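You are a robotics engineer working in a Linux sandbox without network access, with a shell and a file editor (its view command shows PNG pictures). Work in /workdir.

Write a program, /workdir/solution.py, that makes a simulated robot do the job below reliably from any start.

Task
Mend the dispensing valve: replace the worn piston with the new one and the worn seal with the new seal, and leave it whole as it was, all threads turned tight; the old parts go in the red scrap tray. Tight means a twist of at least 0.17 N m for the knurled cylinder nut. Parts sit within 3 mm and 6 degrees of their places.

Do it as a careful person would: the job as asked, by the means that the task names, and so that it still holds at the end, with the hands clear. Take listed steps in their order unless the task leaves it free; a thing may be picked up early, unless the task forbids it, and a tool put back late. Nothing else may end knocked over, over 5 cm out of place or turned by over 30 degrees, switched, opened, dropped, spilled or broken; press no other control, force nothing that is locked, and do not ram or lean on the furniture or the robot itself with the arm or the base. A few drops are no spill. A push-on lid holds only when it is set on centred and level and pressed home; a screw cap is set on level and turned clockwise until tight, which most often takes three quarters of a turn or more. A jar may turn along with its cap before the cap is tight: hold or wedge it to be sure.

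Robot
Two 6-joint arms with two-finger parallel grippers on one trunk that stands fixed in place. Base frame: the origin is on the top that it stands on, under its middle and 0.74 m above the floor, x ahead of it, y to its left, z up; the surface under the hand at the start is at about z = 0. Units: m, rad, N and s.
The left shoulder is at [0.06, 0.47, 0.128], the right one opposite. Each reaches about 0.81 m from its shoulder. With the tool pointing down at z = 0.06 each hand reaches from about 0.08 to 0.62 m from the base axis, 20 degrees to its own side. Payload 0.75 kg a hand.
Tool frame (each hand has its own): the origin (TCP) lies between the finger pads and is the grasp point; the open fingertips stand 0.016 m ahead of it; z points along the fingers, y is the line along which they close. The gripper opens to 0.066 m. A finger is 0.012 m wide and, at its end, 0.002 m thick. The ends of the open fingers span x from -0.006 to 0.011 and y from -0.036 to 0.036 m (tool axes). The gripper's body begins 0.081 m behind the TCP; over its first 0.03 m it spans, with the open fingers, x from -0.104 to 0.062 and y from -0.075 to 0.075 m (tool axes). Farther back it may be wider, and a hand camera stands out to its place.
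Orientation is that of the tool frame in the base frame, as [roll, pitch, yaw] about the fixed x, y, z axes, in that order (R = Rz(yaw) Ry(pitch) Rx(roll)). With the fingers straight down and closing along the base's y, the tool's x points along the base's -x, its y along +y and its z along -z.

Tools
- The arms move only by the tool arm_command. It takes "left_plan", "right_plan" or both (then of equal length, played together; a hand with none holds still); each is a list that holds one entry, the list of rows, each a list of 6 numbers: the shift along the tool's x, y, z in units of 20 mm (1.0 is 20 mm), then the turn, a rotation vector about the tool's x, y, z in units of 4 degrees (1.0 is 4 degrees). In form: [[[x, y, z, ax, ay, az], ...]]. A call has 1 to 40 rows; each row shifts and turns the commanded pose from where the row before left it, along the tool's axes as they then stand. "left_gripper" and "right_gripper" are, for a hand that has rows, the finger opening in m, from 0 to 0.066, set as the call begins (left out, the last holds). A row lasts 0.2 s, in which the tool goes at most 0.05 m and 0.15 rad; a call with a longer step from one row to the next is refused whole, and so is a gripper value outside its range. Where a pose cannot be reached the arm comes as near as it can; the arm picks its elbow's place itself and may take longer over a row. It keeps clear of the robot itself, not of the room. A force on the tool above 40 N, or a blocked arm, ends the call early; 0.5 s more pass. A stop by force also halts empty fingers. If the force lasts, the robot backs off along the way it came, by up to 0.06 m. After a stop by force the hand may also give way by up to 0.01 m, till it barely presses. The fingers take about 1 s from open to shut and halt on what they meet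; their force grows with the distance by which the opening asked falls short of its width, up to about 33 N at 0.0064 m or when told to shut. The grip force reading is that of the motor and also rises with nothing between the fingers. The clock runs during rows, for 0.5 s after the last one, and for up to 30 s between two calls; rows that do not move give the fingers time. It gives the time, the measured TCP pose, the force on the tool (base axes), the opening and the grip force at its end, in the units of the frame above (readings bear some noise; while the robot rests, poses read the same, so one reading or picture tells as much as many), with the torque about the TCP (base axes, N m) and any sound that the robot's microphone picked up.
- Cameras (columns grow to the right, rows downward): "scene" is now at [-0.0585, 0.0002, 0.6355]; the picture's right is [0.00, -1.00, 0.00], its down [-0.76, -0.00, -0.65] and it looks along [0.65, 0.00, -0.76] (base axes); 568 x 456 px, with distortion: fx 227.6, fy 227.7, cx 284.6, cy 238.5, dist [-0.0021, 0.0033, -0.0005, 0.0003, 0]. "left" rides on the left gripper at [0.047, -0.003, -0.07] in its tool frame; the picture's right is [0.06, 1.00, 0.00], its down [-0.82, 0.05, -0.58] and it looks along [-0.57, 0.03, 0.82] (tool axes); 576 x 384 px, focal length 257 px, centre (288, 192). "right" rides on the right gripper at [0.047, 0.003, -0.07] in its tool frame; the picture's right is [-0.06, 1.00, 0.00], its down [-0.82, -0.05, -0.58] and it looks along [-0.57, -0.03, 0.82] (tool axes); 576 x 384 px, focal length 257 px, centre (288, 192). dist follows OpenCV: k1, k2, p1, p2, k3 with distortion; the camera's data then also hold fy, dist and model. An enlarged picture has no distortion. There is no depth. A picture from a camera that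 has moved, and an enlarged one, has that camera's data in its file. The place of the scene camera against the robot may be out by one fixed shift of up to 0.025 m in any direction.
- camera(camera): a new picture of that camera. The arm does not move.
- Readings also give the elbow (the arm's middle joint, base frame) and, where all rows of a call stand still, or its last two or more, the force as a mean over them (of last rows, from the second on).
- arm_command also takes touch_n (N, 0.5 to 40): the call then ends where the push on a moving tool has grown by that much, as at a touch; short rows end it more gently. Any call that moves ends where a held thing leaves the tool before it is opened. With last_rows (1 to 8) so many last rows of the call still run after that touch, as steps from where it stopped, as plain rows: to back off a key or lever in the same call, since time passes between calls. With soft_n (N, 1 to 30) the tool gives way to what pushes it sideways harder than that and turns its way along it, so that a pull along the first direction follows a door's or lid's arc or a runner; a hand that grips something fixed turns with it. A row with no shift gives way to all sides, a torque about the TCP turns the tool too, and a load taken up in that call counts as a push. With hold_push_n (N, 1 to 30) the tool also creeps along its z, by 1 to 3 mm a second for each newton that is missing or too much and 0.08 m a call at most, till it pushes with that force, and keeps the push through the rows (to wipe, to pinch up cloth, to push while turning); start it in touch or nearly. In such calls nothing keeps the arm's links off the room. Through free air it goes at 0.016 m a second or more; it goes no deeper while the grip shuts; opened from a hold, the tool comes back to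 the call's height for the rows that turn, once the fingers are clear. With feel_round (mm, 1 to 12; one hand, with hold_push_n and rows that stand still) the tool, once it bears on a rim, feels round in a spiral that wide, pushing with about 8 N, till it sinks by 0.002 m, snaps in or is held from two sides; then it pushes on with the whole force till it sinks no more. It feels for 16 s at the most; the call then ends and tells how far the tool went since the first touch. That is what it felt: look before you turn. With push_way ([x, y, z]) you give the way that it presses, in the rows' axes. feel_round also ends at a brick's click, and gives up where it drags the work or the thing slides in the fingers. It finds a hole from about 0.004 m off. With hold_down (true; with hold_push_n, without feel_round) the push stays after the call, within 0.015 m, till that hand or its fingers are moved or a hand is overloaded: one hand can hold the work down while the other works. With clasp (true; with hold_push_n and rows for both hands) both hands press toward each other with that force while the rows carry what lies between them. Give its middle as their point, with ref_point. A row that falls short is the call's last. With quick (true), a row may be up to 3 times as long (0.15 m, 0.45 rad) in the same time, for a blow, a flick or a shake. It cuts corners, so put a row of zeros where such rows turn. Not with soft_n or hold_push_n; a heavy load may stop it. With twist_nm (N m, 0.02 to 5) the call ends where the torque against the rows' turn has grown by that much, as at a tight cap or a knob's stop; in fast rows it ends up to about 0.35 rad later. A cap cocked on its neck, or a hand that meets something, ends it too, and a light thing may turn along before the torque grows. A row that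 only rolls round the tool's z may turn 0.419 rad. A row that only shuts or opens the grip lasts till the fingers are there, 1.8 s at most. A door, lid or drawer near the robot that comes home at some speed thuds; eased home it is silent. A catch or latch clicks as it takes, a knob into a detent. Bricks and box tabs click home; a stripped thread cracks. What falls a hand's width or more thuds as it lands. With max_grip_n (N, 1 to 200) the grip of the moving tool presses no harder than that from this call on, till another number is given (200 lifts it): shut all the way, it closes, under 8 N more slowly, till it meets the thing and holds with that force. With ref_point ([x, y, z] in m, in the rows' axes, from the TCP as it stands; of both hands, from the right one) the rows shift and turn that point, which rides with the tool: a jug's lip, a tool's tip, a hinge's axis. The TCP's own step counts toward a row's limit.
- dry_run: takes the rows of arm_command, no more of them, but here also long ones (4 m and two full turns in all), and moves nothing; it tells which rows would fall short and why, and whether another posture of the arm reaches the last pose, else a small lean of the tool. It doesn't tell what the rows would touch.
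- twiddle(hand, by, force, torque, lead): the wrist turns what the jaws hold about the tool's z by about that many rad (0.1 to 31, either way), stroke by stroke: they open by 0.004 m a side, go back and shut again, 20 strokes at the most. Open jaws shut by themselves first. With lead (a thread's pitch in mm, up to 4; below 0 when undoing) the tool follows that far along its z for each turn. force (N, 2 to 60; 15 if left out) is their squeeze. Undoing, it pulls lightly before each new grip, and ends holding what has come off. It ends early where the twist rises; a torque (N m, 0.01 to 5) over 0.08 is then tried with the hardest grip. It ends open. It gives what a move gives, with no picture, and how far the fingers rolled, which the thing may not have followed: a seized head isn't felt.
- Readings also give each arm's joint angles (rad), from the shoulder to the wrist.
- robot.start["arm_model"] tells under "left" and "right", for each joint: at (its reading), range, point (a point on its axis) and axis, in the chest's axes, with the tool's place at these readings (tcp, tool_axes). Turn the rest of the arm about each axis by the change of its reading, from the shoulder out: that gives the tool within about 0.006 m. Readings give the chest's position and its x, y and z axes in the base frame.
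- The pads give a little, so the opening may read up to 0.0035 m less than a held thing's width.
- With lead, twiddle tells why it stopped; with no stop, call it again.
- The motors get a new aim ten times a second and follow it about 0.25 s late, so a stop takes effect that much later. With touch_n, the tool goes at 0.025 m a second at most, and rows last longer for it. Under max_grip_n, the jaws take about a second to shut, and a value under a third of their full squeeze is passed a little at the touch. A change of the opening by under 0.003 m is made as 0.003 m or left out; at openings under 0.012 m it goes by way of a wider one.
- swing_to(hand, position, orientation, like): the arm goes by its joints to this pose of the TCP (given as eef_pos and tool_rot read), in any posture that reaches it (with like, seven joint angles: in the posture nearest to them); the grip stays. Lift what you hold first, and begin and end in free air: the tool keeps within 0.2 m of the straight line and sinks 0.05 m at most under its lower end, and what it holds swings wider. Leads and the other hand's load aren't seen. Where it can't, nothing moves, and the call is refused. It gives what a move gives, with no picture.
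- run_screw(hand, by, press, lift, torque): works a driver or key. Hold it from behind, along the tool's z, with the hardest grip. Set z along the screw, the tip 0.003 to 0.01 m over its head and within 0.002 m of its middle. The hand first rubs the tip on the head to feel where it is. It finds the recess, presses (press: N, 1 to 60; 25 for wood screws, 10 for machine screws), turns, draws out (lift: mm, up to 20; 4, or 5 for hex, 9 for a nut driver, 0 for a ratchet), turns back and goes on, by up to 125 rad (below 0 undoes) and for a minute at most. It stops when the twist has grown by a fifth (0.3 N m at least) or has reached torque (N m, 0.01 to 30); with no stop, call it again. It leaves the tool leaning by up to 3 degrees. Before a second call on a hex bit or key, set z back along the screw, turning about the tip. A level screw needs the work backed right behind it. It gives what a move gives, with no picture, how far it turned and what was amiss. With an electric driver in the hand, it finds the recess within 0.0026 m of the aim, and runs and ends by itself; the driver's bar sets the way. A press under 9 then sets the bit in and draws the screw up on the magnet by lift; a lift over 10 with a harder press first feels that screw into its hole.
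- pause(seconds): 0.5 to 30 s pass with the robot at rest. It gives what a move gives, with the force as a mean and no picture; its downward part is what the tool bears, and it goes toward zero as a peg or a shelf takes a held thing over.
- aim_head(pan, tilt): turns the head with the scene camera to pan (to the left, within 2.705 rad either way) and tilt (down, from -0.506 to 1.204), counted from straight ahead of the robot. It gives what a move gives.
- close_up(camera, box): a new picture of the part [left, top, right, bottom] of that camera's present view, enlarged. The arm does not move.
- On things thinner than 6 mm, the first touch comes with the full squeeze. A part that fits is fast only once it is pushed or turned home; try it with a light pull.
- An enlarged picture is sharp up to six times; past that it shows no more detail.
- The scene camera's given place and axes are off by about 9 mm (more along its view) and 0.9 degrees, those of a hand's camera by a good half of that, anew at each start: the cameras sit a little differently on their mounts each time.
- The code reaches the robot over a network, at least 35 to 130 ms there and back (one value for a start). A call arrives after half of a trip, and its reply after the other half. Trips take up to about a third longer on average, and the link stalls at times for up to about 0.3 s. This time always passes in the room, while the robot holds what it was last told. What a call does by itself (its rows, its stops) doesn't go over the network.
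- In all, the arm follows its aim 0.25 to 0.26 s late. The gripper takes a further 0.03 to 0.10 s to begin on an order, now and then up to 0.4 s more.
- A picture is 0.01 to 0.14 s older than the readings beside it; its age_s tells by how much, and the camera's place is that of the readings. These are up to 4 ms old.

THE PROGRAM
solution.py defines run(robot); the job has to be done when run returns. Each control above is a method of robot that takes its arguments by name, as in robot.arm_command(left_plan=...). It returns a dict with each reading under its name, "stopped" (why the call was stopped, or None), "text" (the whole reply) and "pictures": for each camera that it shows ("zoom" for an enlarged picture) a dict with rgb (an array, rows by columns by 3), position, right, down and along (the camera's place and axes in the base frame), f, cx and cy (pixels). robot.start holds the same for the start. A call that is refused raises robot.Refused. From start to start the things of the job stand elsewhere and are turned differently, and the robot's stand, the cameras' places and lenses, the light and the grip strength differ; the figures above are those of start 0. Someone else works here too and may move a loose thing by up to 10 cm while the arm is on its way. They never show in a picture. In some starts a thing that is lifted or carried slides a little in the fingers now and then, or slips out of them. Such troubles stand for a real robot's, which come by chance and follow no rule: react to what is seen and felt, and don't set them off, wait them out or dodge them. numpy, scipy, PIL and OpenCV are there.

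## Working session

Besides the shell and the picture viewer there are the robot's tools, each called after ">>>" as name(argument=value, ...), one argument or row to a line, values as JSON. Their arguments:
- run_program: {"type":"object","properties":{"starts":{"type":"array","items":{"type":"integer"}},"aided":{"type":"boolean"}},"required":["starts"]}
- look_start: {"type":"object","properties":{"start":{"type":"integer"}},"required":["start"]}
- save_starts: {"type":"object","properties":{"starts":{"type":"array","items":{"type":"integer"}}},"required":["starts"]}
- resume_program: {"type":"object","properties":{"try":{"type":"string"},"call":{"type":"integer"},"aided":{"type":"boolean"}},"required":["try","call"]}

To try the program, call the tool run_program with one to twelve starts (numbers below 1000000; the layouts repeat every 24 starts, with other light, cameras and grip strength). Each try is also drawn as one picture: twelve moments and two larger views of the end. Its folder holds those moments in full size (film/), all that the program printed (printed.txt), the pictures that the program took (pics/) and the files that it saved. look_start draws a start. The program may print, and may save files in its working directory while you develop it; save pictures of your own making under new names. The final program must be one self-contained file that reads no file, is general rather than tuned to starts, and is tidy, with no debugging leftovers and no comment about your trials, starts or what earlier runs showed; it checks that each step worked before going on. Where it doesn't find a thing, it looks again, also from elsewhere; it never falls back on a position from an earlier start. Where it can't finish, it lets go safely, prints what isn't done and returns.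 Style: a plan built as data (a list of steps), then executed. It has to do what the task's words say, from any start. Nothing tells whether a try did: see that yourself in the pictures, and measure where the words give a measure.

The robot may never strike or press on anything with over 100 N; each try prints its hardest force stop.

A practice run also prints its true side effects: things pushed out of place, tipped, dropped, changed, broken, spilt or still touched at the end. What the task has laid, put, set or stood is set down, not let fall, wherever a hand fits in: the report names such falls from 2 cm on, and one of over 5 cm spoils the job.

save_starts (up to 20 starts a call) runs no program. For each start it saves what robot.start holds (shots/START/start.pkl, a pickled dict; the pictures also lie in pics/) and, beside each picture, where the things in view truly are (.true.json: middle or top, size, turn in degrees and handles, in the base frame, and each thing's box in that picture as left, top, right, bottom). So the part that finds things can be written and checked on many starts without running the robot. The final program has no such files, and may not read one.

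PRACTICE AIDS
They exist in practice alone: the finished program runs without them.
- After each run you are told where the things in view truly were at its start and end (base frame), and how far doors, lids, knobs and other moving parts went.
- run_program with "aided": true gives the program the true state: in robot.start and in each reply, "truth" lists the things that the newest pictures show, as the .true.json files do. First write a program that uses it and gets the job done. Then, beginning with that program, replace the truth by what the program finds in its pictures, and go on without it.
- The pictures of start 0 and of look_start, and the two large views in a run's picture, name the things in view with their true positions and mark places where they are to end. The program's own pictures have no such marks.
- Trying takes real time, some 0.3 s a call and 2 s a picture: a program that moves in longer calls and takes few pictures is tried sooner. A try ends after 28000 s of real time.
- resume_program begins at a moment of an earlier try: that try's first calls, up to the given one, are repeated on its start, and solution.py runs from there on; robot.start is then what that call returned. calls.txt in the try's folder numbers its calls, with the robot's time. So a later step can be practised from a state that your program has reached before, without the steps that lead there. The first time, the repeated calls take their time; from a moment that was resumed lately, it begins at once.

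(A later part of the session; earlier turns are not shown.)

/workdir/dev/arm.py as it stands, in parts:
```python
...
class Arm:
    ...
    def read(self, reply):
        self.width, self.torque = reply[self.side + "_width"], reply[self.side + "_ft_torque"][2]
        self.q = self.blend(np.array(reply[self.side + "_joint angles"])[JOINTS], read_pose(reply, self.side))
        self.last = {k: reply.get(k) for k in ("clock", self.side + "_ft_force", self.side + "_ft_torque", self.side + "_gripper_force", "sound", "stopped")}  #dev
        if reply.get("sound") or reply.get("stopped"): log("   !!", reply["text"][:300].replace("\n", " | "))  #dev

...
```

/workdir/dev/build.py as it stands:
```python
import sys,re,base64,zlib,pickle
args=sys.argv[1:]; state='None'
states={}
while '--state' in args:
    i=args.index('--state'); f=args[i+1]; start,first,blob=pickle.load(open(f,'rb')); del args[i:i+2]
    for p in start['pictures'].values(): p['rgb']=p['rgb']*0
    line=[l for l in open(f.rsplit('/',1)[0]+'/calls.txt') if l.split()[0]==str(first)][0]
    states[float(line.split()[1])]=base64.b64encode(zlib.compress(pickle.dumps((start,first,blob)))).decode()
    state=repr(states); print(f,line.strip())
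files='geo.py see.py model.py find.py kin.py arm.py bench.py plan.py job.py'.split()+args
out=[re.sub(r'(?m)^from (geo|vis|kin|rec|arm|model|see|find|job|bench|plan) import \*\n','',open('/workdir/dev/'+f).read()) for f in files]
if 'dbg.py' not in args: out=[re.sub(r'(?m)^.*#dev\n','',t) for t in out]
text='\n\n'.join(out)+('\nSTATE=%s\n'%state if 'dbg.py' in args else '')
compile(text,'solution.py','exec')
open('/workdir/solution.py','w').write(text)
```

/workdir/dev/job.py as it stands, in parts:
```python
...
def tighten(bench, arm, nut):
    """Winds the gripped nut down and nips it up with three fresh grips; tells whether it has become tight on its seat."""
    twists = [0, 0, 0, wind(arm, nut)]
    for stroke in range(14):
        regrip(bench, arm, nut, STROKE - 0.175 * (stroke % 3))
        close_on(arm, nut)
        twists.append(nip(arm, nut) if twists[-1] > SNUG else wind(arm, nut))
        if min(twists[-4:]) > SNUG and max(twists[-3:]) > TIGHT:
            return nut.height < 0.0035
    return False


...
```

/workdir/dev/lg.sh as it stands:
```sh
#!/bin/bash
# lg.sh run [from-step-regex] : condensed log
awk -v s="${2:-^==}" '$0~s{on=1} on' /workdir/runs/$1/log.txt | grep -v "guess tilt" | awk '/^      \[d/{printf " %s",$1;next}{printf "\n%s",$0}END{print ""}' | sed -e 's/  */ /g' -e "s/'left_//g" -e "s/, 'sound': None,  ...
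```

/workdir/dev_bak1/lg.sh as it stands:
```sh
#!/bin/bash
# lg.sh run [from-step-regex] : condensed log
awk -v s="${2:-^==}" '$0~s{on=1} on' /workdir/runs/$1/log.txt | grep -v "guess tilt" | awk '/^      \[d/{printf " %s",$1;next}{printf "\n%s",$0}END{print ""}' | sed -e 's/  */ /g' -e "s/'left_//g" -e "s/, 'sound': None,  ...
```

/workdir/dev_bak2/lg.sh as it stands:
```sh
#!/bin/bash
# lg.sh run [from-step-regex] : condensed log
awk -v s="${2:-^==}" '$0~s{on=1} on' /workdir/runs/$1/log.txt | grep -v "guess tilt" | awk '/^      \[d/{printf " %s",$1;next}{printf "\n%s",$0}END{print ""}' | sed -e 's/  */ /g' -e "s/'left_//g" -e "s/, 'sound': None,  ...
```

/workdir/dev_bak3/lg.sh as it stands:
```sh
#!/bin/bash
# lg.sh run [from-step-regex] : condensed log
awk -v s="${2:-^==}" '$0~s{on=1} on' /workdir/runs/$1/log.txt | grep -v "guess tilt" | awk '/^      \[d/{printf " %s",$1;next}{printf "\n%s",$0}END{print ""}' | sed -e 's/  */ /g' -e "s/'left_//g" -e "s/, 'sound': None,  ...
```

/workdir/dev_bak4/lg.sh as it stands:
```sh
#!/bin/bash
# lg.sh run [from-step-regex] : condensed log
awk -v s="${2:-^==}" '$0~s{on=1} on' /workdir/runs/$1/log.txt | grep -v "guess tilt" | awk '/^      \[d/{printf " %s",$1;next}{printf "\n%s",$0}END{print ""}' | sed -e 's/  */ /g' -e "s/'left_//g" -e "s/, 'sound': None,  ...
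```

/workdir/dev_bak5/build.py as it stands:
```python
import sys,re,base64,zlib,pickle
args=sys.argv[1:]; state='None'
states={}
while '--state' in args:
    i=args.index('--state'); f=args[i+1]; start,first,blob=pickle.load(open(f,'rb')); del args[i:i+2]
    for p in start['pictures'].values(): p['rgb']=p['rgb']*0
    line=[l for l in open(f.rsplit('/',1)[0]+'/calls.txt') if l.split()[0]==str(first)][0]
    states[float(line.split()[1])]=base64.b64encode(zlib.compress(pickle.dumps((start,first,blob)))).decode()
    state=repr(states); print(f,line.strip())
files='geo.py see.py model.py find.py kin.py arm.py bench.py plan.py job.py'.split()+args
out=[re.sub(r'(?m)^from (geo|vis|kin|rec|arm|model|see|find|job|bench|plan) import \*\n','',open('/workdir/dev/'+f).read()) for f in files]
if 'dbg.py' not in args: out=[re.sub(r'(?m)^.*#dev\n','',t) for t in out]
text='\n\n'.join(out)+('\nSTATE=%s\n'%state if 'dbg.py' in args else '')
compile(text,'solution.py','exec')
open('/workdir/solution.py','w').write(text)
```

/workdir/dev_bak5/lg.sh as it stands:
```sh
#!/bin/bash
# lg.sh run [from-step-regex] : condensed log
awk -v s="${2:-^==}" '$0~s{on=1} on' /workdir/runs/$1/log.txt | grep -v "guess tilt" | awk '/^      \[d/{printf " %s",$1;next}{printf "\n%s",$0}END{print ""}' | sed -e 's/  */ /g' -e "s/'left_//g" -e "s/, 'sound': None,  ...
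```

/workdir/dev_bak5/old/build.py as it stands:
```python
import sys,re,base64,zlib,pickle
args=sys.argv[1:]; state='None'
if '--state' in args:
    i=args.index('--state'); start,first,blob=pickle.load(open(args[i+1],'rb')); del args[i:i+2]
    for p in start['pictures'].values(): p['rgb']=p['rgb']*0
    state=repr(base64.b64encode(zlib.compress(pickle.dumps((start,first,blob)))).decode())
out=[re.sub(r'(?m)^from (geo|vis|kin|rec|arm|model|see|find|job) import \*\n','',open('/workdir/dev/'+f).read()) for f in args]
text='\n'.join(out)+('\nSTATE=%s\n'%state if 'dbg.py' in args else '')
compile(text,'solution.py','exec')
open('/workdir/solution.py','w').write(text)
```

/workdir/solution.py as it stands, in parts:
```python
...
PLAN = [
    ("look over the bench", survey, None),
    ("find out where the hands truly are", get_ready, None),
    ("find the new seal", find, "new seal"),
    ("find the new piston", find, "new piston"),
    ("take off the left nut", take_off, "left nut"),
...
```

View /workdir/runs/045_start146/film.png

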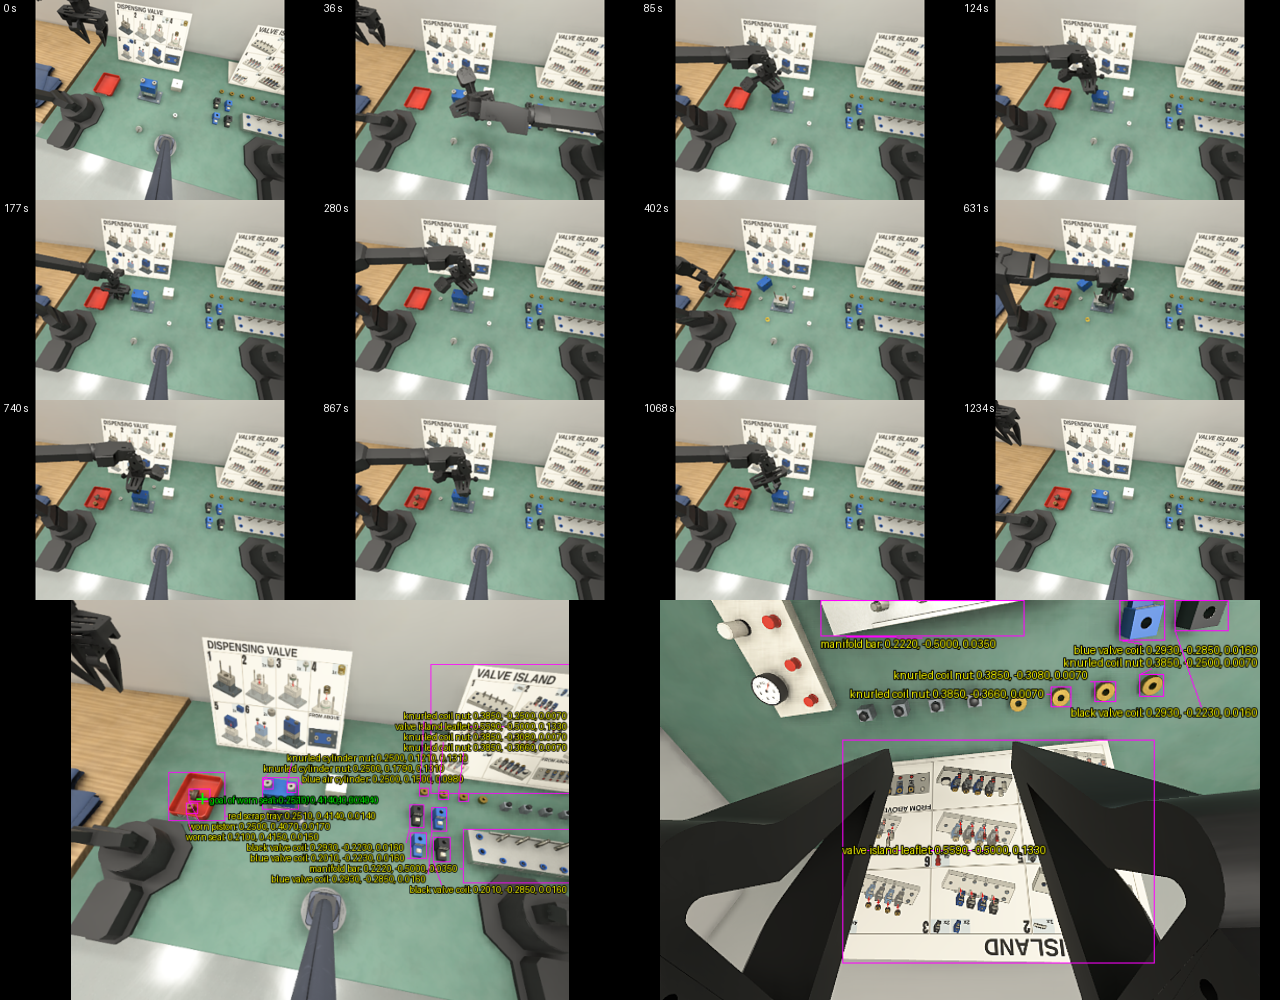

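```bash
cd /workdir/dev; python3 - <<'E'
s=open('job.py').read()
old="""            return nut.height < 0.0035
"""
new="""            print("The %s bears a twist of %.2f N m." % (nut.name, max(twists[-3:])))
            return nut.height < 0.0035
"""
assert s.count(old)==1
open('job.py','w').write(s.replace(old,new))
E
cat mkprep.py; ls ../runs/042_start138/ck_* ../runs/042_start137/ck_* | tail -30 | tr '\n' ' '; python3 mkprep.py 042_start138 13; python3 build.py dbg.py prep.py --state ../runs/042_start138/ck_s12_*.pkl;  W=130 ./lg.sh 042_start138 '^== 1[12]' | grep -n "==\|INDUCED\|TROUBLE" | head
```

```text
"""python3 mkprep.py RUN STOP [code]: prep.py gives an old checkpoint its backdrop and a fresh chart"""
import builtins,sys,base64
builtins.log=lambda *a:0; builtins.keep=lambda *a,**k:0
from dims import *
A=load(sys.argv[1]); g=A.tags.index('glance'); ref=A[g]; poses=A[A.tags.index('glance',g+1)].info['poses']
jpg=base64.b64encode(cv2.imencode('.jpg',ref.rgb,[cv2.IMWRITE_JPEG_QUALITY,97])[1].tobytes()).decode()
T=ref.T
open('prep.py','w').write(f'''STOP={sys.argv[2]}; TROUBLES=13
def PREP(bench,now):
    T=np.array({T.tolist()})
    v=View(dict(rgb=cv2.imdecode(np.frombuffer(base64.b64decode("{jpg}"),np.uint8),1),f={ref.f},cx={ref.centre[0]+.5},cy={ref.centre[1]+.5},right=T[:3,0],down=T[:3,1],along=T[:3,2],position=T[:3,3]))
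    bench.head.backdrop=(v,[(k.shape,np.array(U)) for k,U in zip([TRAY,HOLDER,PISTON,SEAL],{[p.tolist() for p in poses]})])
    for a in bench.arms:
        if a.side+'_width' in now: a.read(now); a.in_step=False
    {sys.argv[3] if len(sys.argv)>3 else 'pass'}
    withdraw(bench,*bench.arms); bench.chart()
''')
../runs/042_start137/ck_s01_16.pkl ../runs/042_start137/ck_s02_40.pkl ../runs/042_start137/ck_s03_46.pkl ../runs/042_start137/ck_s04_72.pkl ../runs/042_start137/ck_s05_140.pkl ../runs/042_start137/ck_s06_202.pkl ../runs/042_start137/ck_s07_220.pkl ../runs/042_start137/ck_s08_244.pkl ../runs/042_start137/ck_s09_264.pkl ../runs/042_start137/ck_s10_284.pkl ../runs/042_start137/ck_s11_321.pkl ../runs/042_start138/ck_s01_12.pkl ../runs/042_start138/ck_s02_36.pkl ../runs/042_start138/ck_s03_37.pkl ../runs/042_start138/ck_s04_38.pkl ../runs/042_start138/ck_s05_100.pkl ../runs/042_start138/ck_s06_171.pkl ../runs/042_start138/ck_s07_189.pkl ../runs/042_start138/ck_s08_213.pkl ../runs/042_start138/ck_s09_259.pkl ../runs/042_start138/ck_s10_281.pkl ../runs/042_start138/ck_s11_373.pkl ../runs/042_start138/ck_s12_450.pkl ../runs/042_start138/ck_s12_450.pkl 450 891.5 s close_up
2:== 11 fit the new piston call 373 t 684 [d130]
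80:== 12 fit the spring call 450 t 891 [d147]
85: TROUBLE the spring cannot be got at | call 456 [d150]
89: TROUBLE the spring cannot be got at | call 461 [d152]
94: TROUBLE the spring cannot be got at | call 467 [d155]
99: TROUBLE the spring cannot be got at | call 473 [d158]
103: TROUBLE the spring cannot be got at | call 478 [d160]
108: TROUBLE the spring cannot be got at | call 484 [d163]
112: TROUBLE the spring cannot be got at | call 489 [d165]
117: TROUBLE the spring cannot be got at | call 495
```

>>> resume_program(
  try="042_start138",
  call=450,
)

```text
start 138: the program ran to its end; ended at 1043 s after 59 calls; force stops 0; side effects: none; picture: runs/052_start138/film.png
truly, at the start (base frame, m): new seal middle [0.343, 0.169, 0.011], turned -150.0 degrees; new piston middle [0.484, -0.095, 0.029], turned 29.0 degrees; blue air cylinder middle [0.3, 0.05, 0.098], turned -90.0 degrees; knurled cylinder nut middle [0.3, 0.079, 0.131], turned -90.0 degrees; knurled cylinder nut middle [0.3, 0.021, 0.131], turned -90.0 degrees; scrap top [0.3, 0.315, 0.004], turned -90.0 degrees; black valve coil middle [0.251, -0.385, 0.016], turned -90.0 degrees; blue valve coil middle [0.343, -0.385, 0.016], turned -90.0 degrees; manifold bar middle [0.272, -0.6, 0.035], turned -90.0 degrees; knurled coil nut middle [0.435, -0.466, 0.007], turned -90.0 degrees; blue valve coil middle [0.251, -0.323, 0.016], turned -90.0 degrees; black valve coil middle [0.343, -0.323, 0.016], turned -90.0 degrees; knurled coil nut middle [0.435, -0.408, 0.007], turned -90.0 degrees; red scrap tray middle [0.3, 0.315, 0.014], turned -90.0 degrees; knurled coil nut middle [0.435, -0.35, 0.007], turned -90.0 degrees; valve leaflet middle [0.524, 0.186, 0.133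], turned -85.0 degrees
truly, at the end (base frame, m): new piston middle [0.3, 0.05, 0.079], turned -73.0 degrees; yellow return spring middle [0.3, 0.049, 0.108], turned -168.0 degrees; blue air cylinder middle [0.145, 0.06, 0.026], turned -155.0 degrees; knurled cylinder nut middle [0.241, 0.189, 0.007], turned 57.0 degrees; knurled cylinder nut middle [0.16, 0.171, 0.007], turned 14.0 degrees; worn piston middle [0.298, 0.304, 0.017], turned -180.0 degrees; worn seal middle [0.258, 0.314, 0.015], turned 0.0 degrees; scrap top [0.3, 0.315, 0.004], turned -90.0 degrees; piston holder middle [0.4, -0.085, 0.019], turned -90.0 degrees; valve leaflet middle [0.524, 0.186, 0.133], turned -85.0 degrees; red scrap tray middle [0.3, 0.315, 0.014], turned -90.0 degrees; black valve coil middle [0.251, -0.385, 0.016], turned -90.0 degrees; blue valve coil middle [0.343, -0.385, 0.016], turned -90.0 degrees; manifold bar middle [0.272, -0.6, 0.035], turned -90.0 degrees; knurled coil nut middle [0.435, -0.466, 0.007], turned -90.0 degrees; blue valve coil middle [0.251, -0.323, 0.016], turned -90.0 degrees
```

```bash
cd /workdir/dev; R=$(ls -d ../runs/05*_start138 | tail -1); W=130 ./lg.sh $(basename $R) | grep -v "^ seek.*sure 0\.[0-3]\|^ seek.*sure -\|move t\|amiss" | head -60
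```

```text
== 12 fit the spring call 453 t 897 [d001]
 travel t 915 miss [-2.86 -3.64 -6.5 4.43 5.77 0.91] q [ 0.85 0.43 1.54 -0.19 1. -2.2 ]
 sight spring sure 0.90 [-0.89 -0.58 0.01] [d002]
 measure spring share 0.90 n 84 [ 0.28 -0.41 0.02 30.37 1.17 -7.1 ] [d003]
 measure spring share 1.00 n 39 [-0.32 1.97 0.05 27. -2.93 75.01] [d004]
 travel t 935 miss [ 0.94 1.3 -1.71 -3.14 0.66 -0.96] q [ 1.71 -0.08 2.28 -0.02 0.95 0.16]
 measure spring share 0.93 n 41 [ 0.15 -0.33 -0. 0.18 55.16 -13.1 ] [d005]
 sight spring sure 0.00 [d006]
 seek spring [-277.68 159.96 10. ] sure 0.86 [d007] [d008]
 travel t 980 miss [-0.01 1.16 -1.7 8.78 -1.67 0.18] q [ 2.13 0.03 2.24 -0.45 1.2 -0.74]
 sight spring sure 0.90 [-0.13 -0.42 -0.01] [d009]
 measure spring share 0.64 n 77 [-1.55 0.11 0.19 -0.19 -7.64 4.33] [d010]
 measure spring share 0.75 n 65 [-0.23 2.59 -0.07 0.62 25.99 29.51] [d011]
 travel t 997 miss [ 0.11 0.17 0.2 -1.4 -5.14 -0.38] q [ 1.66 -0.11 2.41 -0.6 0.53 1.14]
 measure spring share 1.00 n 79 [ 1.46 4.38 1.54 -34.21 -14.25 2.58] [d012]
 sight spring sure 0.88 [-4.66 9.53 1.37] [d013] [d014]
 travel t 1014 miss [ 0.82 -0.81 0.06 -0.16 -4.24 -2.01] q [ 1.49 0.06 2.06 0.04 1.04 -0.04]
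 sight spring sure 1.28 [-0.34 0.42 -0.57] [d015]
 measure spring share 0.98 n 218 [-0. -0.67 0.45 7.56 -3.76 -0.13] [d016]
 measure spring share 1.00 n 136 [ 0.64 -0.69 -0.81 -14.87 -1.62 -0.05] [d017]
 travel t 1028 miss [-1.18 1.12 0.36 2.23 -0.98 -0.09] q [ 1.03 0.45 1.13 0.03 1.58 -0.23]
 look share 0.80 n 284 [ 0.47 0.54 0.2 -12.56 -1.56 0.52] [d018]
 measure spring share 1.00 n 136 [ 0.03 -0.24 -0.37 -1.05 -2.11 0.02] [d019]
 trimmed in 1 [0.01 0.37]
 sunk to [-0.52 -0.17 2.68] rim 10.0 tilt [12.73 -9.23]
 pushed with 0 [ 0.09 -0.96 -0.6 ]
 look share 0.75 n 494 [ 0.26 1.29 0.52 -9.97 3.7 -2. ] [d020]
 measure spring share 0.99 n 197 [-0. -0.18 -0.56 -4.98 7.69 0. ] [d021]
```

```bash
cd /workdir/dev; head -3 geo.py; python3 - <<'E'
s=open('geo.py').read()
if not s.startswith('"""'):
    s='''"""Mends the dispensing valve: a new seal and a new piston go in, and the worn ones into the scrap tray.

The job is the list PLAN at the end. Things are found by fitting their known shapes to the edges in the pictures, and
all poses are kept in the valve's frame, against which each hand keeps correcting where it truly is.
"""
'''+s
    open('geo.py','w').write(s)
s=open('build.py').read()
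if 'blank' not in s:
    s=s.replace("compile(text,","text=re.sub(r'\\n{4,}','\\n\\n\\n',text)  # blank lines\ncompile(text,")
    open('build.py','w').write(s)
E
python3 build.py; cd ..; rm -rf dev_bak6; cp -r dev dev_bak6; cp solution.py solution_v4.py; wc -l solution.py; grep -n "#dev\|[^.]log(\|keep(\|open(\|pickle\|truth\|sleep" solution.py; grep -n "#" solution.py; grep -n -i "trial\|practice\|earlier run\| starts\b" solution.py; awk 'length>130' solution.py | wc -l; python3 - <<'E'
import ast,re,collections
src=open('/workdir/solution.py').read(); t=ast.parse(src)
names=[n.name for n in ast.walk(t) if isinstance(n,(ast.FunctionDef,ast.ClassDef))]+[x.id for n in t.body if isinstance(n,ast.Assign) for g in n.targets for x in ast.walk(g) if isinstance(x,ast.Name)]
print('unused:',[n for n in names if len(re.findall(r'\b%s\b'%n,src))<2])
import solution; print('ok')
E
```

```text
from contextlib import suppress
from functools import cached_property, lru_cache

2039 solution.py
18:# ---------------------------------------------------------------- poses
93:# ---------------------------------------------------------------- shapes and pictures
381:# ---------------------------------------------------------------- the things (sizes in mm, origin under the middle)
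534:# ---------------------------------------------------------------- finding things in pictures
688:# ---------------------------------------------------------------- the arms
1027:# ---------------------------------------------------------------- the bench and what is where on it
1265:# ---------------------------------------------------------------- planning
1486:# ---------------------------------------------------------------- moving and looking
1590:# ---------------------------------------------------------------- taking and putting
1749:# ---------------------------------------------------------------- fitting
1815:# ---------------------------------------------------------------- the nuts
1905:# ---------------------------------------------------------------- the steps; each tells whether its aim is reached
2
unused: []
ok
```

>>> run_program(
  starts=[153,154,155,156,157,158,159,160,161,162],
)

```text
start 153: the program ran to its end; ended at 1171 s after 694 calls; force stops 0; side effects: none; picture: runs/053_start153/film.png
truly, at the start (base frame, m): new seal middle [0.222, 0.202, 0.011], turned 42.0 degrees; new piston middle [0.275, 0.013, 0.024], turned 100.0 degrees; blue air cylinder middle [0.25, 0.1, 0.098], turned -90.0 degrees; knurled cylinder nut middle [0.25, 0.129, 0.131], turned -90.0 degrees; knurled cylinder nut middle [0.25, 0.071, 0.131], turned -90.0 degrees; scrap top [0.25, 0.365, 0.004], turned -90.0 degrees; red scrap tray middle [0.25, 0.365, 0.014], turned -90.0 degrees; manifold bar middle [0.222, -0.55, 0.035], turned -90.0 degrees; knurled coil nut middle [0.385, -0.416, 0.007], turned -90.0 degrees; blue valve coil middle [0.293, -0.335, 0.016], turned -90.0 degrees; knurled coil nut middle [0.385, -0.358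, 0.007], turned -90.0 degrees; black valve coil middle [0.201, -0.335, 0.016], turned -90.0 degrees; valve island leaflet middle [0.559, -0.55, 0.133], turned -90.0 degrees; black valve coil middle [0.293, -0.273, 0.016], turned -90.0 degrees; knurled coil nut middle [0.385, -0.3, 0.007], turned -90.0 degrees; blue valve coil middle [0.201, -0.273, 0.016], turned -90.0 degrees
truly, at the end (base frame, m): blue air cylinder middle [0.25, 0.1, 0.098], turned -89.0 degrees; knurled cylinder nut middle [0.25, 0.129, 0.131], turned 20.0 degrees; knurled cylinder nut middle [0.25, 0.071, 0.131], turned 1.0 degrees; worn piston middle [0.25, 0.351, 0.017], turned 47.0 degrees; worn seal middle [0.209, 0.363, 0.015], turned 0.0 degrees; scrap top [0.251, 0.364, 0.004], turned -90.0 degrees; manifold bar middle [0.222, -0.55, 0.035], turned -90.0 degrees; red scrap tray middle [0.251, 0.364, 0.014], turned -90.0 degrees; knurled coil nut middle [0.385, -0.416, 0.007], turned -90.0 degrees; blue valve coil middle [0.293, -0.335, 0.016], turned -90.0 degrees; knurled coil nut middle [0.385, -0.358, 0.007], turned -90.0 degrees; black valve coil middle [0.201, -0.335, 0.016], turned -90.0 degrees; valve island leaflet middle [0.559, -0.55, 0.133], turned -90.0 degrees; black valve coil middle [0.293, -0.273, 0.016], turned -90.0 degrees; knurled coil nut middle [0.385, -0.3, 0.007], turned -90.0 degrees; blue valve coil middle [0.201, -0.273, 0.016], turned -90.0 degrees
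The right nut bears a twist of 0.30 N m.
The left nut bears a twist of 0.30 N m.
The valve is mended.

start 154: the program ran to its end; ended at 1296 s after 773 calls; force stops 0; side effects: none; picture: runs/053_start154/film.png
truly, at the start (base frame, m): new seal middle [0.408, 0.033, 0.011], turned 159.0 degrees; new piston middle [0.302, -0.093, 0.029], turned 128.0 degrees; blue air cylinder middle [0.3, 0.05, 0.098], turned -90.0 degrees; knurled cylinder nut middle [0.3, 0.079, 0.131], turned -90.0 degrees; knurled cylinder nut middle [0.3, 0.021, 0.131], turned -90.0 degrees; scrap top [0.3, 0.315, 0.004], turned -90.0 degrees; red scrap tray middle [0.3, 0.315, 0.014], turned -90.0 degrees; piston holder middle [0.4, -0.085, 0.019], turned -90.0 degrees; valve leaflet middle [0.594, 0.06, 0.133], turned -94.0 degrees; blue valve coil middle [0.251, -0.323, 0.016], turned -90.0 degrees; black valve coil middle [0.343, -0.323, 0.016], turned -90.0 degrees; black valve coil middle [0.251, -0.385, 0.016], turned -90.0 degrees; knurled coil nut middle [0.435, -0.35, 0.007], turned -90.0 degrees; blue valve coil middle [0.343, -0.385, 0.016], turned -90.0 degrees
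truly, at the end (base frame, m): blue air cylinder middle [0.3, 0.05, 0.098], turned -90.0 degrees; knurled cylinder nut middle [0.3, 0.079, 0.131], turned -12.0 degrees; knurled cylinder nut middle [0.3, 0.021, 0.131], turned 8.0 degrees; worn piston middle [0.308, 0.301, 0.017], turned 115.0 degrees; worn seal middle [0.26, 0.313, 0.015], turned 0.0 degrees; scrap top [0.3, 0.315, 0.004], turned -90.0 degrees; black valve coil middle [0.251, -0.385, 0.016], turned -90.0 degrees; blue valve coil middle [0.343, -0.385, 0.016], turned -90.0 degrees; manifold bar middle [0.272, -0.6, 0.035], turned -90.0 degrees; blue valve coil middle [0.251, -0.323, 0.016], turned -90.0 degrees; knurled coil nut middle [0.435, -0.466, 0.007], turned -90.0 degrees; black valve coil middle [0.343, -0.323, 0.016], turned -90.0 degrees; knurled coil nut middle [0.435, -0.408, 0.007], turned -90.0 degrees; red scrap tray middle [0.3, 0.315, 0.014], turned -90.0 degrees; knurled coil nut middle [0.435, -0.35, 0.007], turned -90.0 degrees; valve island leaflet middle [0.609, -0.6, 0.133], turned -90.0 degrees
Trouble: the new piston is not where it was.
The right nut bears a twist of 0.28 N m.
The left nut bears a twist of 0.30 N m.
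The valve is mended.

start 155: the program ran to its end; ended at 1255 s after 707 calls; force stops 1, the hardest at 40 N; side effects: none; picture: runs/053_start155/film.png
truly, at the start (base frame, m): new seal middle [0.384, -0.017, 0.011], turned 65.0 degrees; new piston middle [0.118, -0.053, 0.025], turned -109.0 degrees; blue air cylinder middle [0.25, 0.05, 0.098], turned -90.0 degrees; knurled cylinder nut middle [0.25, 0.079, 0.131], turned -90.0 degrees; knurled cylinder nut middle [0.25, 0.021, 0.131], turned -90.0 degrees; scrap top [0.25, 0.315, 0.004], turned -90.0 degrees; red scrap tray middle [0.25, 0.315, 0.014], turned -90.0 degrees; valve leaflet middle [0.536, 0.169, 0.133], turned -92.0 degrees; blue valve coil middle [0.293, -0.385, 0.016], turned -90.0 degrees; knurled coil nut middle [0.385, -0.466, 0.007], turned -90.0 degrees; knurled coil nut middle [0.385, -0.408, 0.007], turned -90.0 degrees; black valve coil middle [0.201, -0.385, 0.016], turned -90.0 degrees; manifold bar middle [0.222, -0.6, 0.035], turned -90.0 degrees; black valve coil middle [0.293, -0.323, 0.016], turned -90.0 degrees; knurled coil nut middle [0.385, -0.35, 0.007], turned -90.0 degrees; blue valve coil middle [0.201, -0.323, 0.016], turned -90.0 degrees
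truly, at the end (base frame, m): blue air cylinder middle [0.25, 0.05, 0.098], turned -90.0 degrees; knurled cylinder nut middle [0.25, 0.079, 0.131], turned 18.0 degrees; knurled cylinder nut middle [0.25, 0.021, 0.131], turned 8.0 degrees; worn piston middle [0.254, 0.3, 0.017], turned 97.0 degrees; worn seal middle [0.21, 0.313, 0.015], turned 0.0 degrees; scrap top [0.25, 0.314, 0.004], turned -90.0 degrees; blue valve coil middle [0.293, -0.385, 0.016], turned -90.0 degrees; knurled coil nut middle [0.385, -0.466, 0.007], turned -90.0 degrees; black valve coil middle [0.201, -0.385, 0.016], turned -90.0 degrees; knurled coil nut middle [0.385, -0.408, 0.007], turned -90.0 degrees; manifold bar middle [0.222, -0.6, 0.035], turned -90.0 degrees; black valve coil middle [0.293, -0.323, 0.016], turned -90.0 degrees; knurled coil nut middle [0.385, -0.35, 0.007], turned -90.0 degrees; blue valve coil middle [0.201, -0.323, 0.016], turned -90.0 degrees; red scrap tray middle [0.25, 0.314, 0.014], turned -90.0 degrees; valve island leaflet middle [0.559, -0.6, 0.133], turned -90.0 degrees
The right nut bears a twist of 0.32 N m.
The left nut bears a twist of 0.31 N m.
The valve is mended.

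start 156: the program ran to its end; ended at 1155 s after 741 calls; force stops 0; side effects: none; picture: runs/053_start156/film.png
truly, at the start (base frame, m): new seal middle [0.319, 0.178, 0.011], turned 51.0 degrees; new piston middle [0.234, -0.035, 0.029], turned -57.0 degrees; blue air cylinder middle [0.3, 0.05, 0.098], turned -90.0 degrees; knurled cylinder nut middle [0.3, 0.079, 0.131], turned -90.0 degrees; knurled cylinder nut middle [0.3, 0.021, 0.131], turned -90.0 degrees; scrap top [0.3, 0.315, 0.004], turned -90.0 degrees; red scrap tray middle [0.3, 0.315, 0.014], turned -90.0 degrees; black valve coil middle [0.251, -0.385, 0.016], turned -90.0 degrees; blue valve coil middle [0.343, -0.385, 0.016], turned -90.0 degrees; manifold bar middle [0.272, -0.6, 0.035], turned -90.0 degrees; knurled coil nut middle [0.435, -0.466, 0.007], turned -90.0 degrees; blue valve coil middle [0.251, -0.323, 0.016], turned -90.0 degrees; black valve coil middle [0.343, -0.323, 0.016], turned -90.0 degrees; knurled coil nut middle [0.435, -0.408, 0.007], turned -90.0 degrees; knurled coil nut middle [0.435, -0.35, 0.007], turned -90.0 degrees; valve island leaflet middle [0.609, -0.6, 0.133], turned -90.0 degrees
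truly, at the end (base frame, m): blue air cylinder middle [0.3, 0.05, 0.098], turned -90.0 degrees; knurled cylinder nut middle [0.3, 0.079, 0.131], turned 24.0 degrees; knurled cylinder nut middle [0.3, 0.021, 0.131], turned 11.0 degrees; worn piston middle [0.299, 0.301, 0.017], turned 46.0 degrees; worn seal middle [0.34, 0.312, 0.015], turned 0.0 degrees; scrap top [0.301, 0.314, 0.004], turned -90.0 degrees; black valve coil middle [0.251, -0.385, 0.016], turned -90.0 degrees; blue valve coil middle [0.343, -0.385, 0.016], turned -90.0 degrees; manifold bar middle [0.272, -0.6, 0.035], turned -90.0 degrees; blue valve coil middle [0.251, -0.323, 0.016], turned -90.0 degrees; knurled coil nut middle [0.435, -0.466, 0.007], turned -90.0 degrees; black valve coil middle [0.343, -0.323, 0.016], turned -90.0 degrees; knurled coil nut middle [0.435, -0.408, 0.007], turned -90.0 degrees; red scrap tray middle [0.301, 0.314, 0.014], turned -90.0 degrees; knurled coil nut middle [0.435, -0.35, 0.007], turned -90.0 degrees; valve island leaflet middle [0.609, -0.6, 0.133], turned -90.0 degrees
The right nut bears a twist of 0.20 N m.
The left nut bears a twist of 0.24 N m.
The valve is mended.

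start 157: the program ran to its end; ended at 1204 s after 726 calls; force stops 0; side effects: none; picture: runs/053_start157/film.png
truly, at the start (base frame, m): new seal middle [0.218, -0.111, 0.011], turned 100.0 degrees; new piston middle [0.174, -0.007, 0.025], turned -124.0 degrees; blue air cylinder middle [0.3, 0.15, 0.098], turned -90.0 degrees; knurled cylinder nut middle [0.3, 0.179, 0.131], turned -90.0 degrees; knurled cylinder nut middle [0.3, 0.121, 0.131], turned -90.0 degrees; scrap top [0.3, 0.415, 0.004], turned -90.0 degrees; manifold bar middle [0.272, -0.5, 0.035], turned -90.0 degrees; red scrap tray middle [0.3, 0.415, 0.014], turned -90.0 degrees; knurled coil nut middle [0.435, -0.366, 0.007], turned -90.0 degrees; black valve coil middle [0.251, -0.285, 0.016], turned -90.0 degrees; blue valve coil middle [0.343, -0.285, 0.016], turned -90.0 degrees; knurled coil nut middle [0.435, -0.308, 0.007], turned -90.0 degrees; valve island leaflet middle [0.609, -0.5, 0.133], turned -90.0 degrees; valve leaflet middle [0.592, 0.304, 0.133], turned -90.0 degrees; blue valve coil middle [0.251, -0.223, 0.016], turned -90.0 degrees; black valve coil middle [0.343, -0.223, 0.016], turned -90.0 degrees
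truly, at the end (base frame, m): blue air cylinder middle [0.3, 0.15, 0.098], turned -90.0 degrees; knurled cylinder nut middle [0.3, 0.179, 0.131], turned 141.0 degrees; knurled cylinder nut middle [0.3, 0.121, 0.131], turned 10.0 degrees; worn piston middle [0.305, 0.401, 0.017], turned 96.0 degrees; worn seal middle [0.261, 0.413, 0.015], turned 0.0 degrees; scrap top [0.3, 0.415, 0.004], turned -90.0 degrees; manifold bar middle [0.272, -0.5, 0.035], turned -90.0 degrees; red scrap tray middle [0.3, 0.415, 0.014], turned -90.0 degrees; knurled coil nut middle [0.435, -0.366, 0.007], turned -90.0 degrees; black valve coil middle [0.251, -0.285, 0.016], turned -90.0 degrees; blue valve coil middle [0.343, -0.285, 0.016], turned -90.0 degrees; knurled coil nut middle [0.435, -0.308, 0.007], turned -90.0 degrees; valve island leaflet middle [0.609, -0.5, 0.133], turned -90.0 degrees; blue valve coil middle [0.251, -0.223, 0.016], turned -90.0 degrees; black valve coil middle [0.343, -0.223, 0.016], turned -90.0 degrees; valve leaflet middle [0.592, 0.304, 0.133], turned -90.0 degrees
Trouble: the left arm was stopped: stopped in row 7 (left hand): the held thing left the tool; the commanded pose is now the measured one.
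Trouble: the left arm was stopped: stopped in row 7 (left hand): the held thing left the tool; the commanded pose is now the measured one.
The right nut bears a twist of 0.29 N m.
The left nut bears a twist of 0.31 N m.
The valve is mended.

start 158: the program ran to its end; ended at 1242 s after 706 calls; force stops 1, the hardest at 41 N; side effects: none; picture: runs/053_start158/film.png
truly, at the start (base frame, m): new seal middle [0.372, 0.053, 0.011], turned -30.0 degrees; new piston middle [0.205, 0.116, 0.029], turned -44.0 degrees; blue air cylinder middle [0.3, 0.05, 0.098], turned -90.0 degrees; knurled cylinder nut middle [0.3, 0.079, 0.131], turned -90.0 degrees; knurled cylinder nut middle [0.3, 0.021, 0.131], turned -90.0 degrees; scrap top [0.3, 0.315, 0.004], turned -90.0 degrees; red scrap tray middle [0.3, 0.315, 0.014], turned -90.0 degrees; piston holder middle [0.4, -0.085, 0.019], turned -90.0 degrees; valve leaflet middle [0.564, 0.19, 0.133], turned -81.0 degrees; blue valve coil middle [0.251, -0.323, 0.016], turned -90.0 degrees; black valve coil middle [0.343, -0.323, 0.016], turned -90.0 degrees; knurled coil nut middle [0.435, -0.35, 0.007], turned -90.0 degrees; black valve coil middle [0.251, -0.385, 0.016], turned -90.0 degrees; blue valve coil middle [0.343, -0.385, 0.016], turned -90.0 degrees
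truly, at the end (base frame, m): blue air cylinder middle [0.3, 0.05, 0.098], turned -91.0 degrees; knurled cylinder nut middle [0.3, 0.079, 0.131], turned 24.0 degrees; knurled cylinder nut middle [0.3, 0.021, 0.131], turned -70.0 degrees; worn piston middle [0.298, 0.324, 0.017], turned -133.0 degrees; worn seal middle [0.258, 0.313, 0.015], turned 0.0 degrees; scrap top [0.3, 0.315, 0.004], turned -90.0 degrees; black valve coil middle [0.251, -0.385, 0.016], turned -90.0 degrees; blue valve coil middle [0.343, -0.385, 0.016], turned -90.0 degrees; manifold bar middle [0.272, -0.6, 0.035], turned -90.0 degrees; knurled coil nut middle [0.435, -0.466, 0.007], turned -90.0 degrees; blue valve coil middle [0.251, -0.323, 0.016], turned -90.0 degrees; knurled coil nut middle [0.435, -0.408, 0.007], turned -90.0 degrees; red scrap tray middle [0.3, 0.315, 0.014], turned -90.0 degrees; black valve coil middle [0.368, -0.303, 0.016], turned -118.0 degrees; knurled coil nut middle [0.435, -0.35, 0.007], turned -90.0 degrees; valve island leaflet middle [0.609, -0.6, 0.133], turned -90.0 degrees
Trouble: the new seal is not where it was.
Trouble: the fingers have missed the new seal.
Trouble: the fingers have missed the new seal.
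Trouble: the right arm was stopped: stopped in row 6 (right hand): the force on the tool passed its limit at 41 N (the readings are from after the stop); the commanded pose is now the measured one.
Trouble: the fingers have missed the new seal.
Trouble: the new seal is not where it was.
The right nut bears a twist of 0.29 N m.
The left nut bears a twist of 0.28 N m.
The valve is mended.

start 159: the program ran to its end; ended at 1314 s after 815 calls; force stops 0; side effects: none; picture: runs/053_start159/film.png
truly, at the start (base frame, m): new seal middle [0.175, 0.023, 0.011], turned -150.0 degrees; new piston middle [0.339, 0.186, 0.029], turned 77.0 degrees; blue air cylinder middle [0.3, 0.05, 0.098], turned -90.0 degrees; knurled cylinder nut middle [0.3, 0.079, 0.131], turned -90.0 degrees; knurled cylinder nut middle [0.3, 0.021, 0.131], turned -90.0 degrees; scrap top [0.3, 0.315, 0.004], turned -90.0 degrees; red scrap tray middle [0.3, 0.315, 0.014], turned -90.0 degrees; valve leaflet middle [0.539, 0.209, 0.133], turned -107.0 degrees; black valve coil middle [0.251, -0.385, 0.016], turned -90.0 degrees; blue valve coil middle [0.343, -0.385, 0.016], turned -90.0 degrees; manifold bar middle [0.272, -0.6, 0.035], turned -90.0 degrees; knurled coil nut middle [0.435, -0.466, 0.007], turned -90.0 degrees; blue valve coil middle [0.251, -0.323, 0.016], turned -90.0 degrees; black valve coil middle [0.343, -0.323, 0.016], turned -90.0 degrees; knurled coil nut middle [0.435, -0.408, 0.007], turned -90.0 degrees; knurled coil nut middle [0.435, -0.35, 0.007], turned -90.0 degrees
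truly, at the end (base frame, m): blue air cylinder middle [0.3, 0.05, 0.098], turned -90.0 degrees; knurled cylinder nut middle [0.3, 0.079, 0.131], turned 25.0 degrees; knurled cylinder nut middle [0.3, 0.021, 0.131], turned 4.0 degrees; worn piston middle [0.307, 0.303, 0.017], turned 96.0 degrees; worn seal middle [0.261, 0.314, 0.015], turned 0.0 degrees; scrap top [0.3, 0.314, 0.004], turned -90.0 degrees; black valve coil middle [0.251, -0.385, 0.016], turned -90.0 degrees; blue valve coil middle [0.343, -0.385, 0.016], turned -90.0 degrees; manifold bar middle [0.272, -0.6, 0.035], turned -90.0 degrees; knurled coil nut middle [0.435, -0.466, 0.007], turned -90.0 degrees; blue valve coil middle [0.251, -0.323, 0.016], turned -90.0 degrees; black valve coil middle [0.343, -0.323, 0.016], turned -90.0 degrees; knurled coil nut middle [0.435, -0.408, 0.007], turned -90.0 degrees; red scrap tray middle [0.3, 0.314, 0.014], turned -90.0 degrees; knurled coil nut middle [0.435, -0.35, 0.007], turned -90.0 degrees; valve island leaflet middle [0.609, -0.6, 0.133], turned -90.0 degrees
The right nut bears a twist of 0.28 N m.
The left nut bears a twist of 0.27 N m.
The valve is mended.

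start 160: the program ran to its end; ended at 1183 s after 725 calls; force stops 0; side effects: none; picture: runs/053_start160/film.png
truly, at the start (base frame, m): new seal middle [0.172, 0.162, 0.011], turned 121.0 degrees; new piston middle [0.379, 0.006, 0.029], turned 32.0 degrees; blue air cylinder middle [0.3, 0.05, 0.098], turned -90.0 degrees; knurled cylinder nut middle [0.3, 0.079, 0.131], turned -90.0 degrees; knurled cylinder nut middle [0.3, 0.021, 0.131], turned -90.0 degrees; scrap top [0.3, 0.315, 0.004], turned -90.0 degrees; black valve coil middle [0.251, -0.385, 0.016], turned -90.0 degrees; blue valve coil middle [0.343, -0.385, 0.016], turned -90.0 degrees; manifold bar middle [0.272, -0.6, 0.035], turned -90.0 degrees; red scrap tray middle [0.3, 0.315, 0.014], turned -90.0 degrees; knurled coil nut middle [0.435, -0.466, 0.007], turned -90.0 degrees; blue valve coil middle [0.251, -0.323, 0.016], turned -90.0 degrees; black valve coil middle [0.343, -0.323, 0.016], turned -90.0 degrees; knurled coil nut middle [0.435, -0.408, 0.007], turned -90.0 degrees; knurled coil nut middle [0.435, -0.35, 0.007], turned -90.0 degrees; valve island leaflet middle [0.609, -0.6, 0.133], turned -90.0 degrees
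truly, at the end (base frame, m): blue air cylinder middle [0.3, 0.05, 0.098], turned -90.0 degrees; knurled cylinder nut middle [0.3, 0.079, 0.131], turned 22.0 degrees; knurled cylinder nut middle [0.3, 0.021, 0.131], turned 6.0 degrees; worn piston middle [0.299, 0.301, 0.017], turned 47.0 degrees; worn seal middle [0.258, 0.312, 0.015], turned -1.0 degrees; scrap top [0.301, 0.314, 0.004], turned -90.0 degrees; black valve coil middle [0.251, -0.385, 0.016], turned -90.0 degrees; blue valve coil middle [0.343, -0.385, 0.016], turned -90.0 degrees; manifold bar middle [0.272, -0.6, 0.035], turned -90.0 degrees; knurled coil nut middle [0.435, -0.466, 0.007], turned -90.0 degrees; blue valve coil middle [0.251, -0.323, 0.016], turned -90.0 degrees; black valve coil middle [0.343, -0.323, 0.016], turned -90.0 degrees; knurled coil nut middle [0.435, -0.408, 0.007], turned -90.0 degrees; red scrap tray middle [0.301, 0.314, 0.014], turned -90.0 degrees; knurled coil nut middle [0.435, -0.35, 0.007], turned -90.0 degrees; valve island leaflet middle [0.609, -0.6, 0.133], turned -90.0 degrees
Trouble: the new piston is not where it was.
The right nut bears a twist of 0.28 N m.
The left nut bears a twist of 0.28 N m.
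The valve is mended.

start 161: the program ran to its end; ended at 1112 s after 674 calls; force stops 0; side effects: none; picture: runs/053_start161/film.png
truly, at the start (base frame, m): new seal middle [0.186, 0.082, 0.011], turned -135.0 degrees; new piston middle [0.382, 0.155, 0.029], turned -78.0 degrees; blue air cylinder middle [0.3, 0.1, 0.098], turned -90.0 degrees; knurled cylinder nut middle [0.3, 0.129, 0.131], turned -90.0 degrees; knurled cylinder nut middle [0.3, 0.071, 0.131], turned -90.0 degrees; scrap top [0.3, 0.365, 0.004], turned -90.0 degrees; manifold bar middle [0.272, -0.55, 0.035], turned -90.0 degrees; red scrap tray middle [0.3, 0.365, 0.014], turned -90.0 degrees; black valve coil middle [0.251, -0.335, 0.016], turned -90.0 degrees; blue valve coil middle [0.343, -0.335, 0.016], turned -90.0 degrees; knurled coil nut middle [0.435, -0.416, 0.007], turned -90.0 degrees; knurled coil nut middle [0.435, -0.358, 0.007], turned -90.0 degrees; blue valve coil middle [0.251, -0.273, 0.016], turned -90.0 degrees; black valve coil middle [0.343, -0.273, 0.016], turned -90.0 degrees; knurled coil nut middle [0.435, -0.3, 0.007], turned -90.0 degrees; valve island leaflet middle [0.609, -0.55, 0.133], turned -90.0 degrees
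truly, at the end (base frame, m): blue air cylinder middle [0.3, 0.1, 0.098], turned -90.0 degrees; knurled cylinder nut middle [0.3, 0.129, 0.131], turned 17.0 degrees; knurled cylinder nut middle [0.3, 0.071, 0.131], turned 9.0 degrees; worn piston middle [0.305, 0.354, 0.017], turned 99.0 degrees; worn seal middle [0.258, 0.365, 0.015], turned 0.0 degrees; scrap top [0.3, 0.365, 0.004], turned -90.0 degrees; manifold bar middle [0.272, -0.55, 0.035], turned -90.0 degrees; red scrap tray middle [0.3, 0.365, 0.014], turned -90.0 degrees; black valve coil middle [0.251, -0.335, 0.016], turned -90.0 degrees; blue valve coil middle [0.343, -0.335, 0.016], turned -90.0 degrees; knurled coil nut middle [0.435, -0.416, 0.007], turned -90.0 degrees; knurled coil nut middle [0.435, -0.358, 0.007], turned -90.0 degrees; blue valve coil middle [0.251, -0.273, 0.016], turned -90.0 degrees; black valve coil middle [0.343, -0.273, 0.016], turned -90.0 degrees; knurled coil nut middle [0.435, -0.3, 0.007], turned -90.0 degrees; valve island leaflet middle [0.609, -0.55, 0.133], turned -90.0 degrees
Trouble: the new seal is not where it was.
The right nut bears a twist of 0.29 N m.
The left nut bears a twist of 0.30 N m.
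The valve is mended.

start 162: the program ran to its end; ended at 1158 s after 691 calls; force stops 1, the hardest at 40 N; side effects: none; picture: runs/053_start162/film.png
truly, at the start (base frame, m): new seal middle [0.343, 0.169, 0.011], turned -150.0 degrees; new piston middle [0.484, -0.095, 0.029], turned 29.0 degrees; blue air cylinder middle [0.3, 0.05, 0.098], turned -90.0 degrees; knurled cylinder nut middle [0.3, 0.079, 0.131], turned -90.0 degrees; knurled cylinder nut middle [0.3, 0.021, 0.131], turned -90.0 degrees; scrap top [0.3, 0.315, 0.004], turned -90.0 degrees; red scrap tray middle [0.3, 0.315, 0.014], turned -90.0 degrees; black valve coil middle [0.251, -0.385, 0.016], turned -90.0 degrees; blue valve coil middle [0.343, -0.385, 0.016], turned -90.0 degrees; valve leaflet middle [0.524, 0.186, 0.133], turned -85.0 degrees; manifold bar middle [0.272, -0.6, 0.035], turned -90.0 degrees; knurled coil nut middle [0.435, -0.466, 0.007], turned -90.0 degrees; blue valve coil middle [0.251, -0.323, 0.016], turned -90.0 degrees; black valve coil middle [0.343, -0.323, 0.016], turned -90.0 degrees; knurled coil nut middle [0.435, -0.408, 0.007], turned -90.0 degrees; knurled coil nut middle [0.435, -0.35, 0.007], turned -90.0 degrees
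truly, at the end (base frame, m): blue air cylinder middle [0.3, 0.051, 0.098], turned -90.0 degrees; knurled cylinder nut middle [0.3, 0.079, 0.131], turned 90.0 degrees; knurled cylinder nut middle [0.3, 0.021, 0.131], turned 9.0 degrees; worn piston middle [0.287, 0.301, 0.017], turned 30.0 degrees; worn seal middle [0.338, 0.316, 0.015], turned 0.0 degrees; scrap top [0.3, 0.315, 0.004], turned -90.0 degrees; black valve coil middle [0.251, -0.385, 0.016], turned -90.0 degrees; blue valve coil middle [0.343, -0.385, 0.016], turned -90.0 degrees; manifold bar middle [0.272, -0.6, 0.035], turned -90.0 degrees; knurled coil nut middle [0.435, -0.466, 0.007], turned -90.0 degrees; blue valve coil middle [0.251, -0.323, 0.016], turned -90.0 degrees; black valve coil middle [0.343, -0.323, 0.016], turned -90.0 degrees; knurled coil nut middle [0.435, -0.408, 0.007], turned -90.0 degrees; red scrap tray middle [0.3, 0.315, 0.014], turned -90.0 degrees; knurled coil nut middle [0.435, -0.35, 0.007], turned -90.0 degrees; valve island leaflet middle [0.609, -0.6, 0.133], turned -90.0 degrees
The right nut bears a twist of 0.22 N m.
The left nut bears a twist of 0.24 N m.
The valve is mended.
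```

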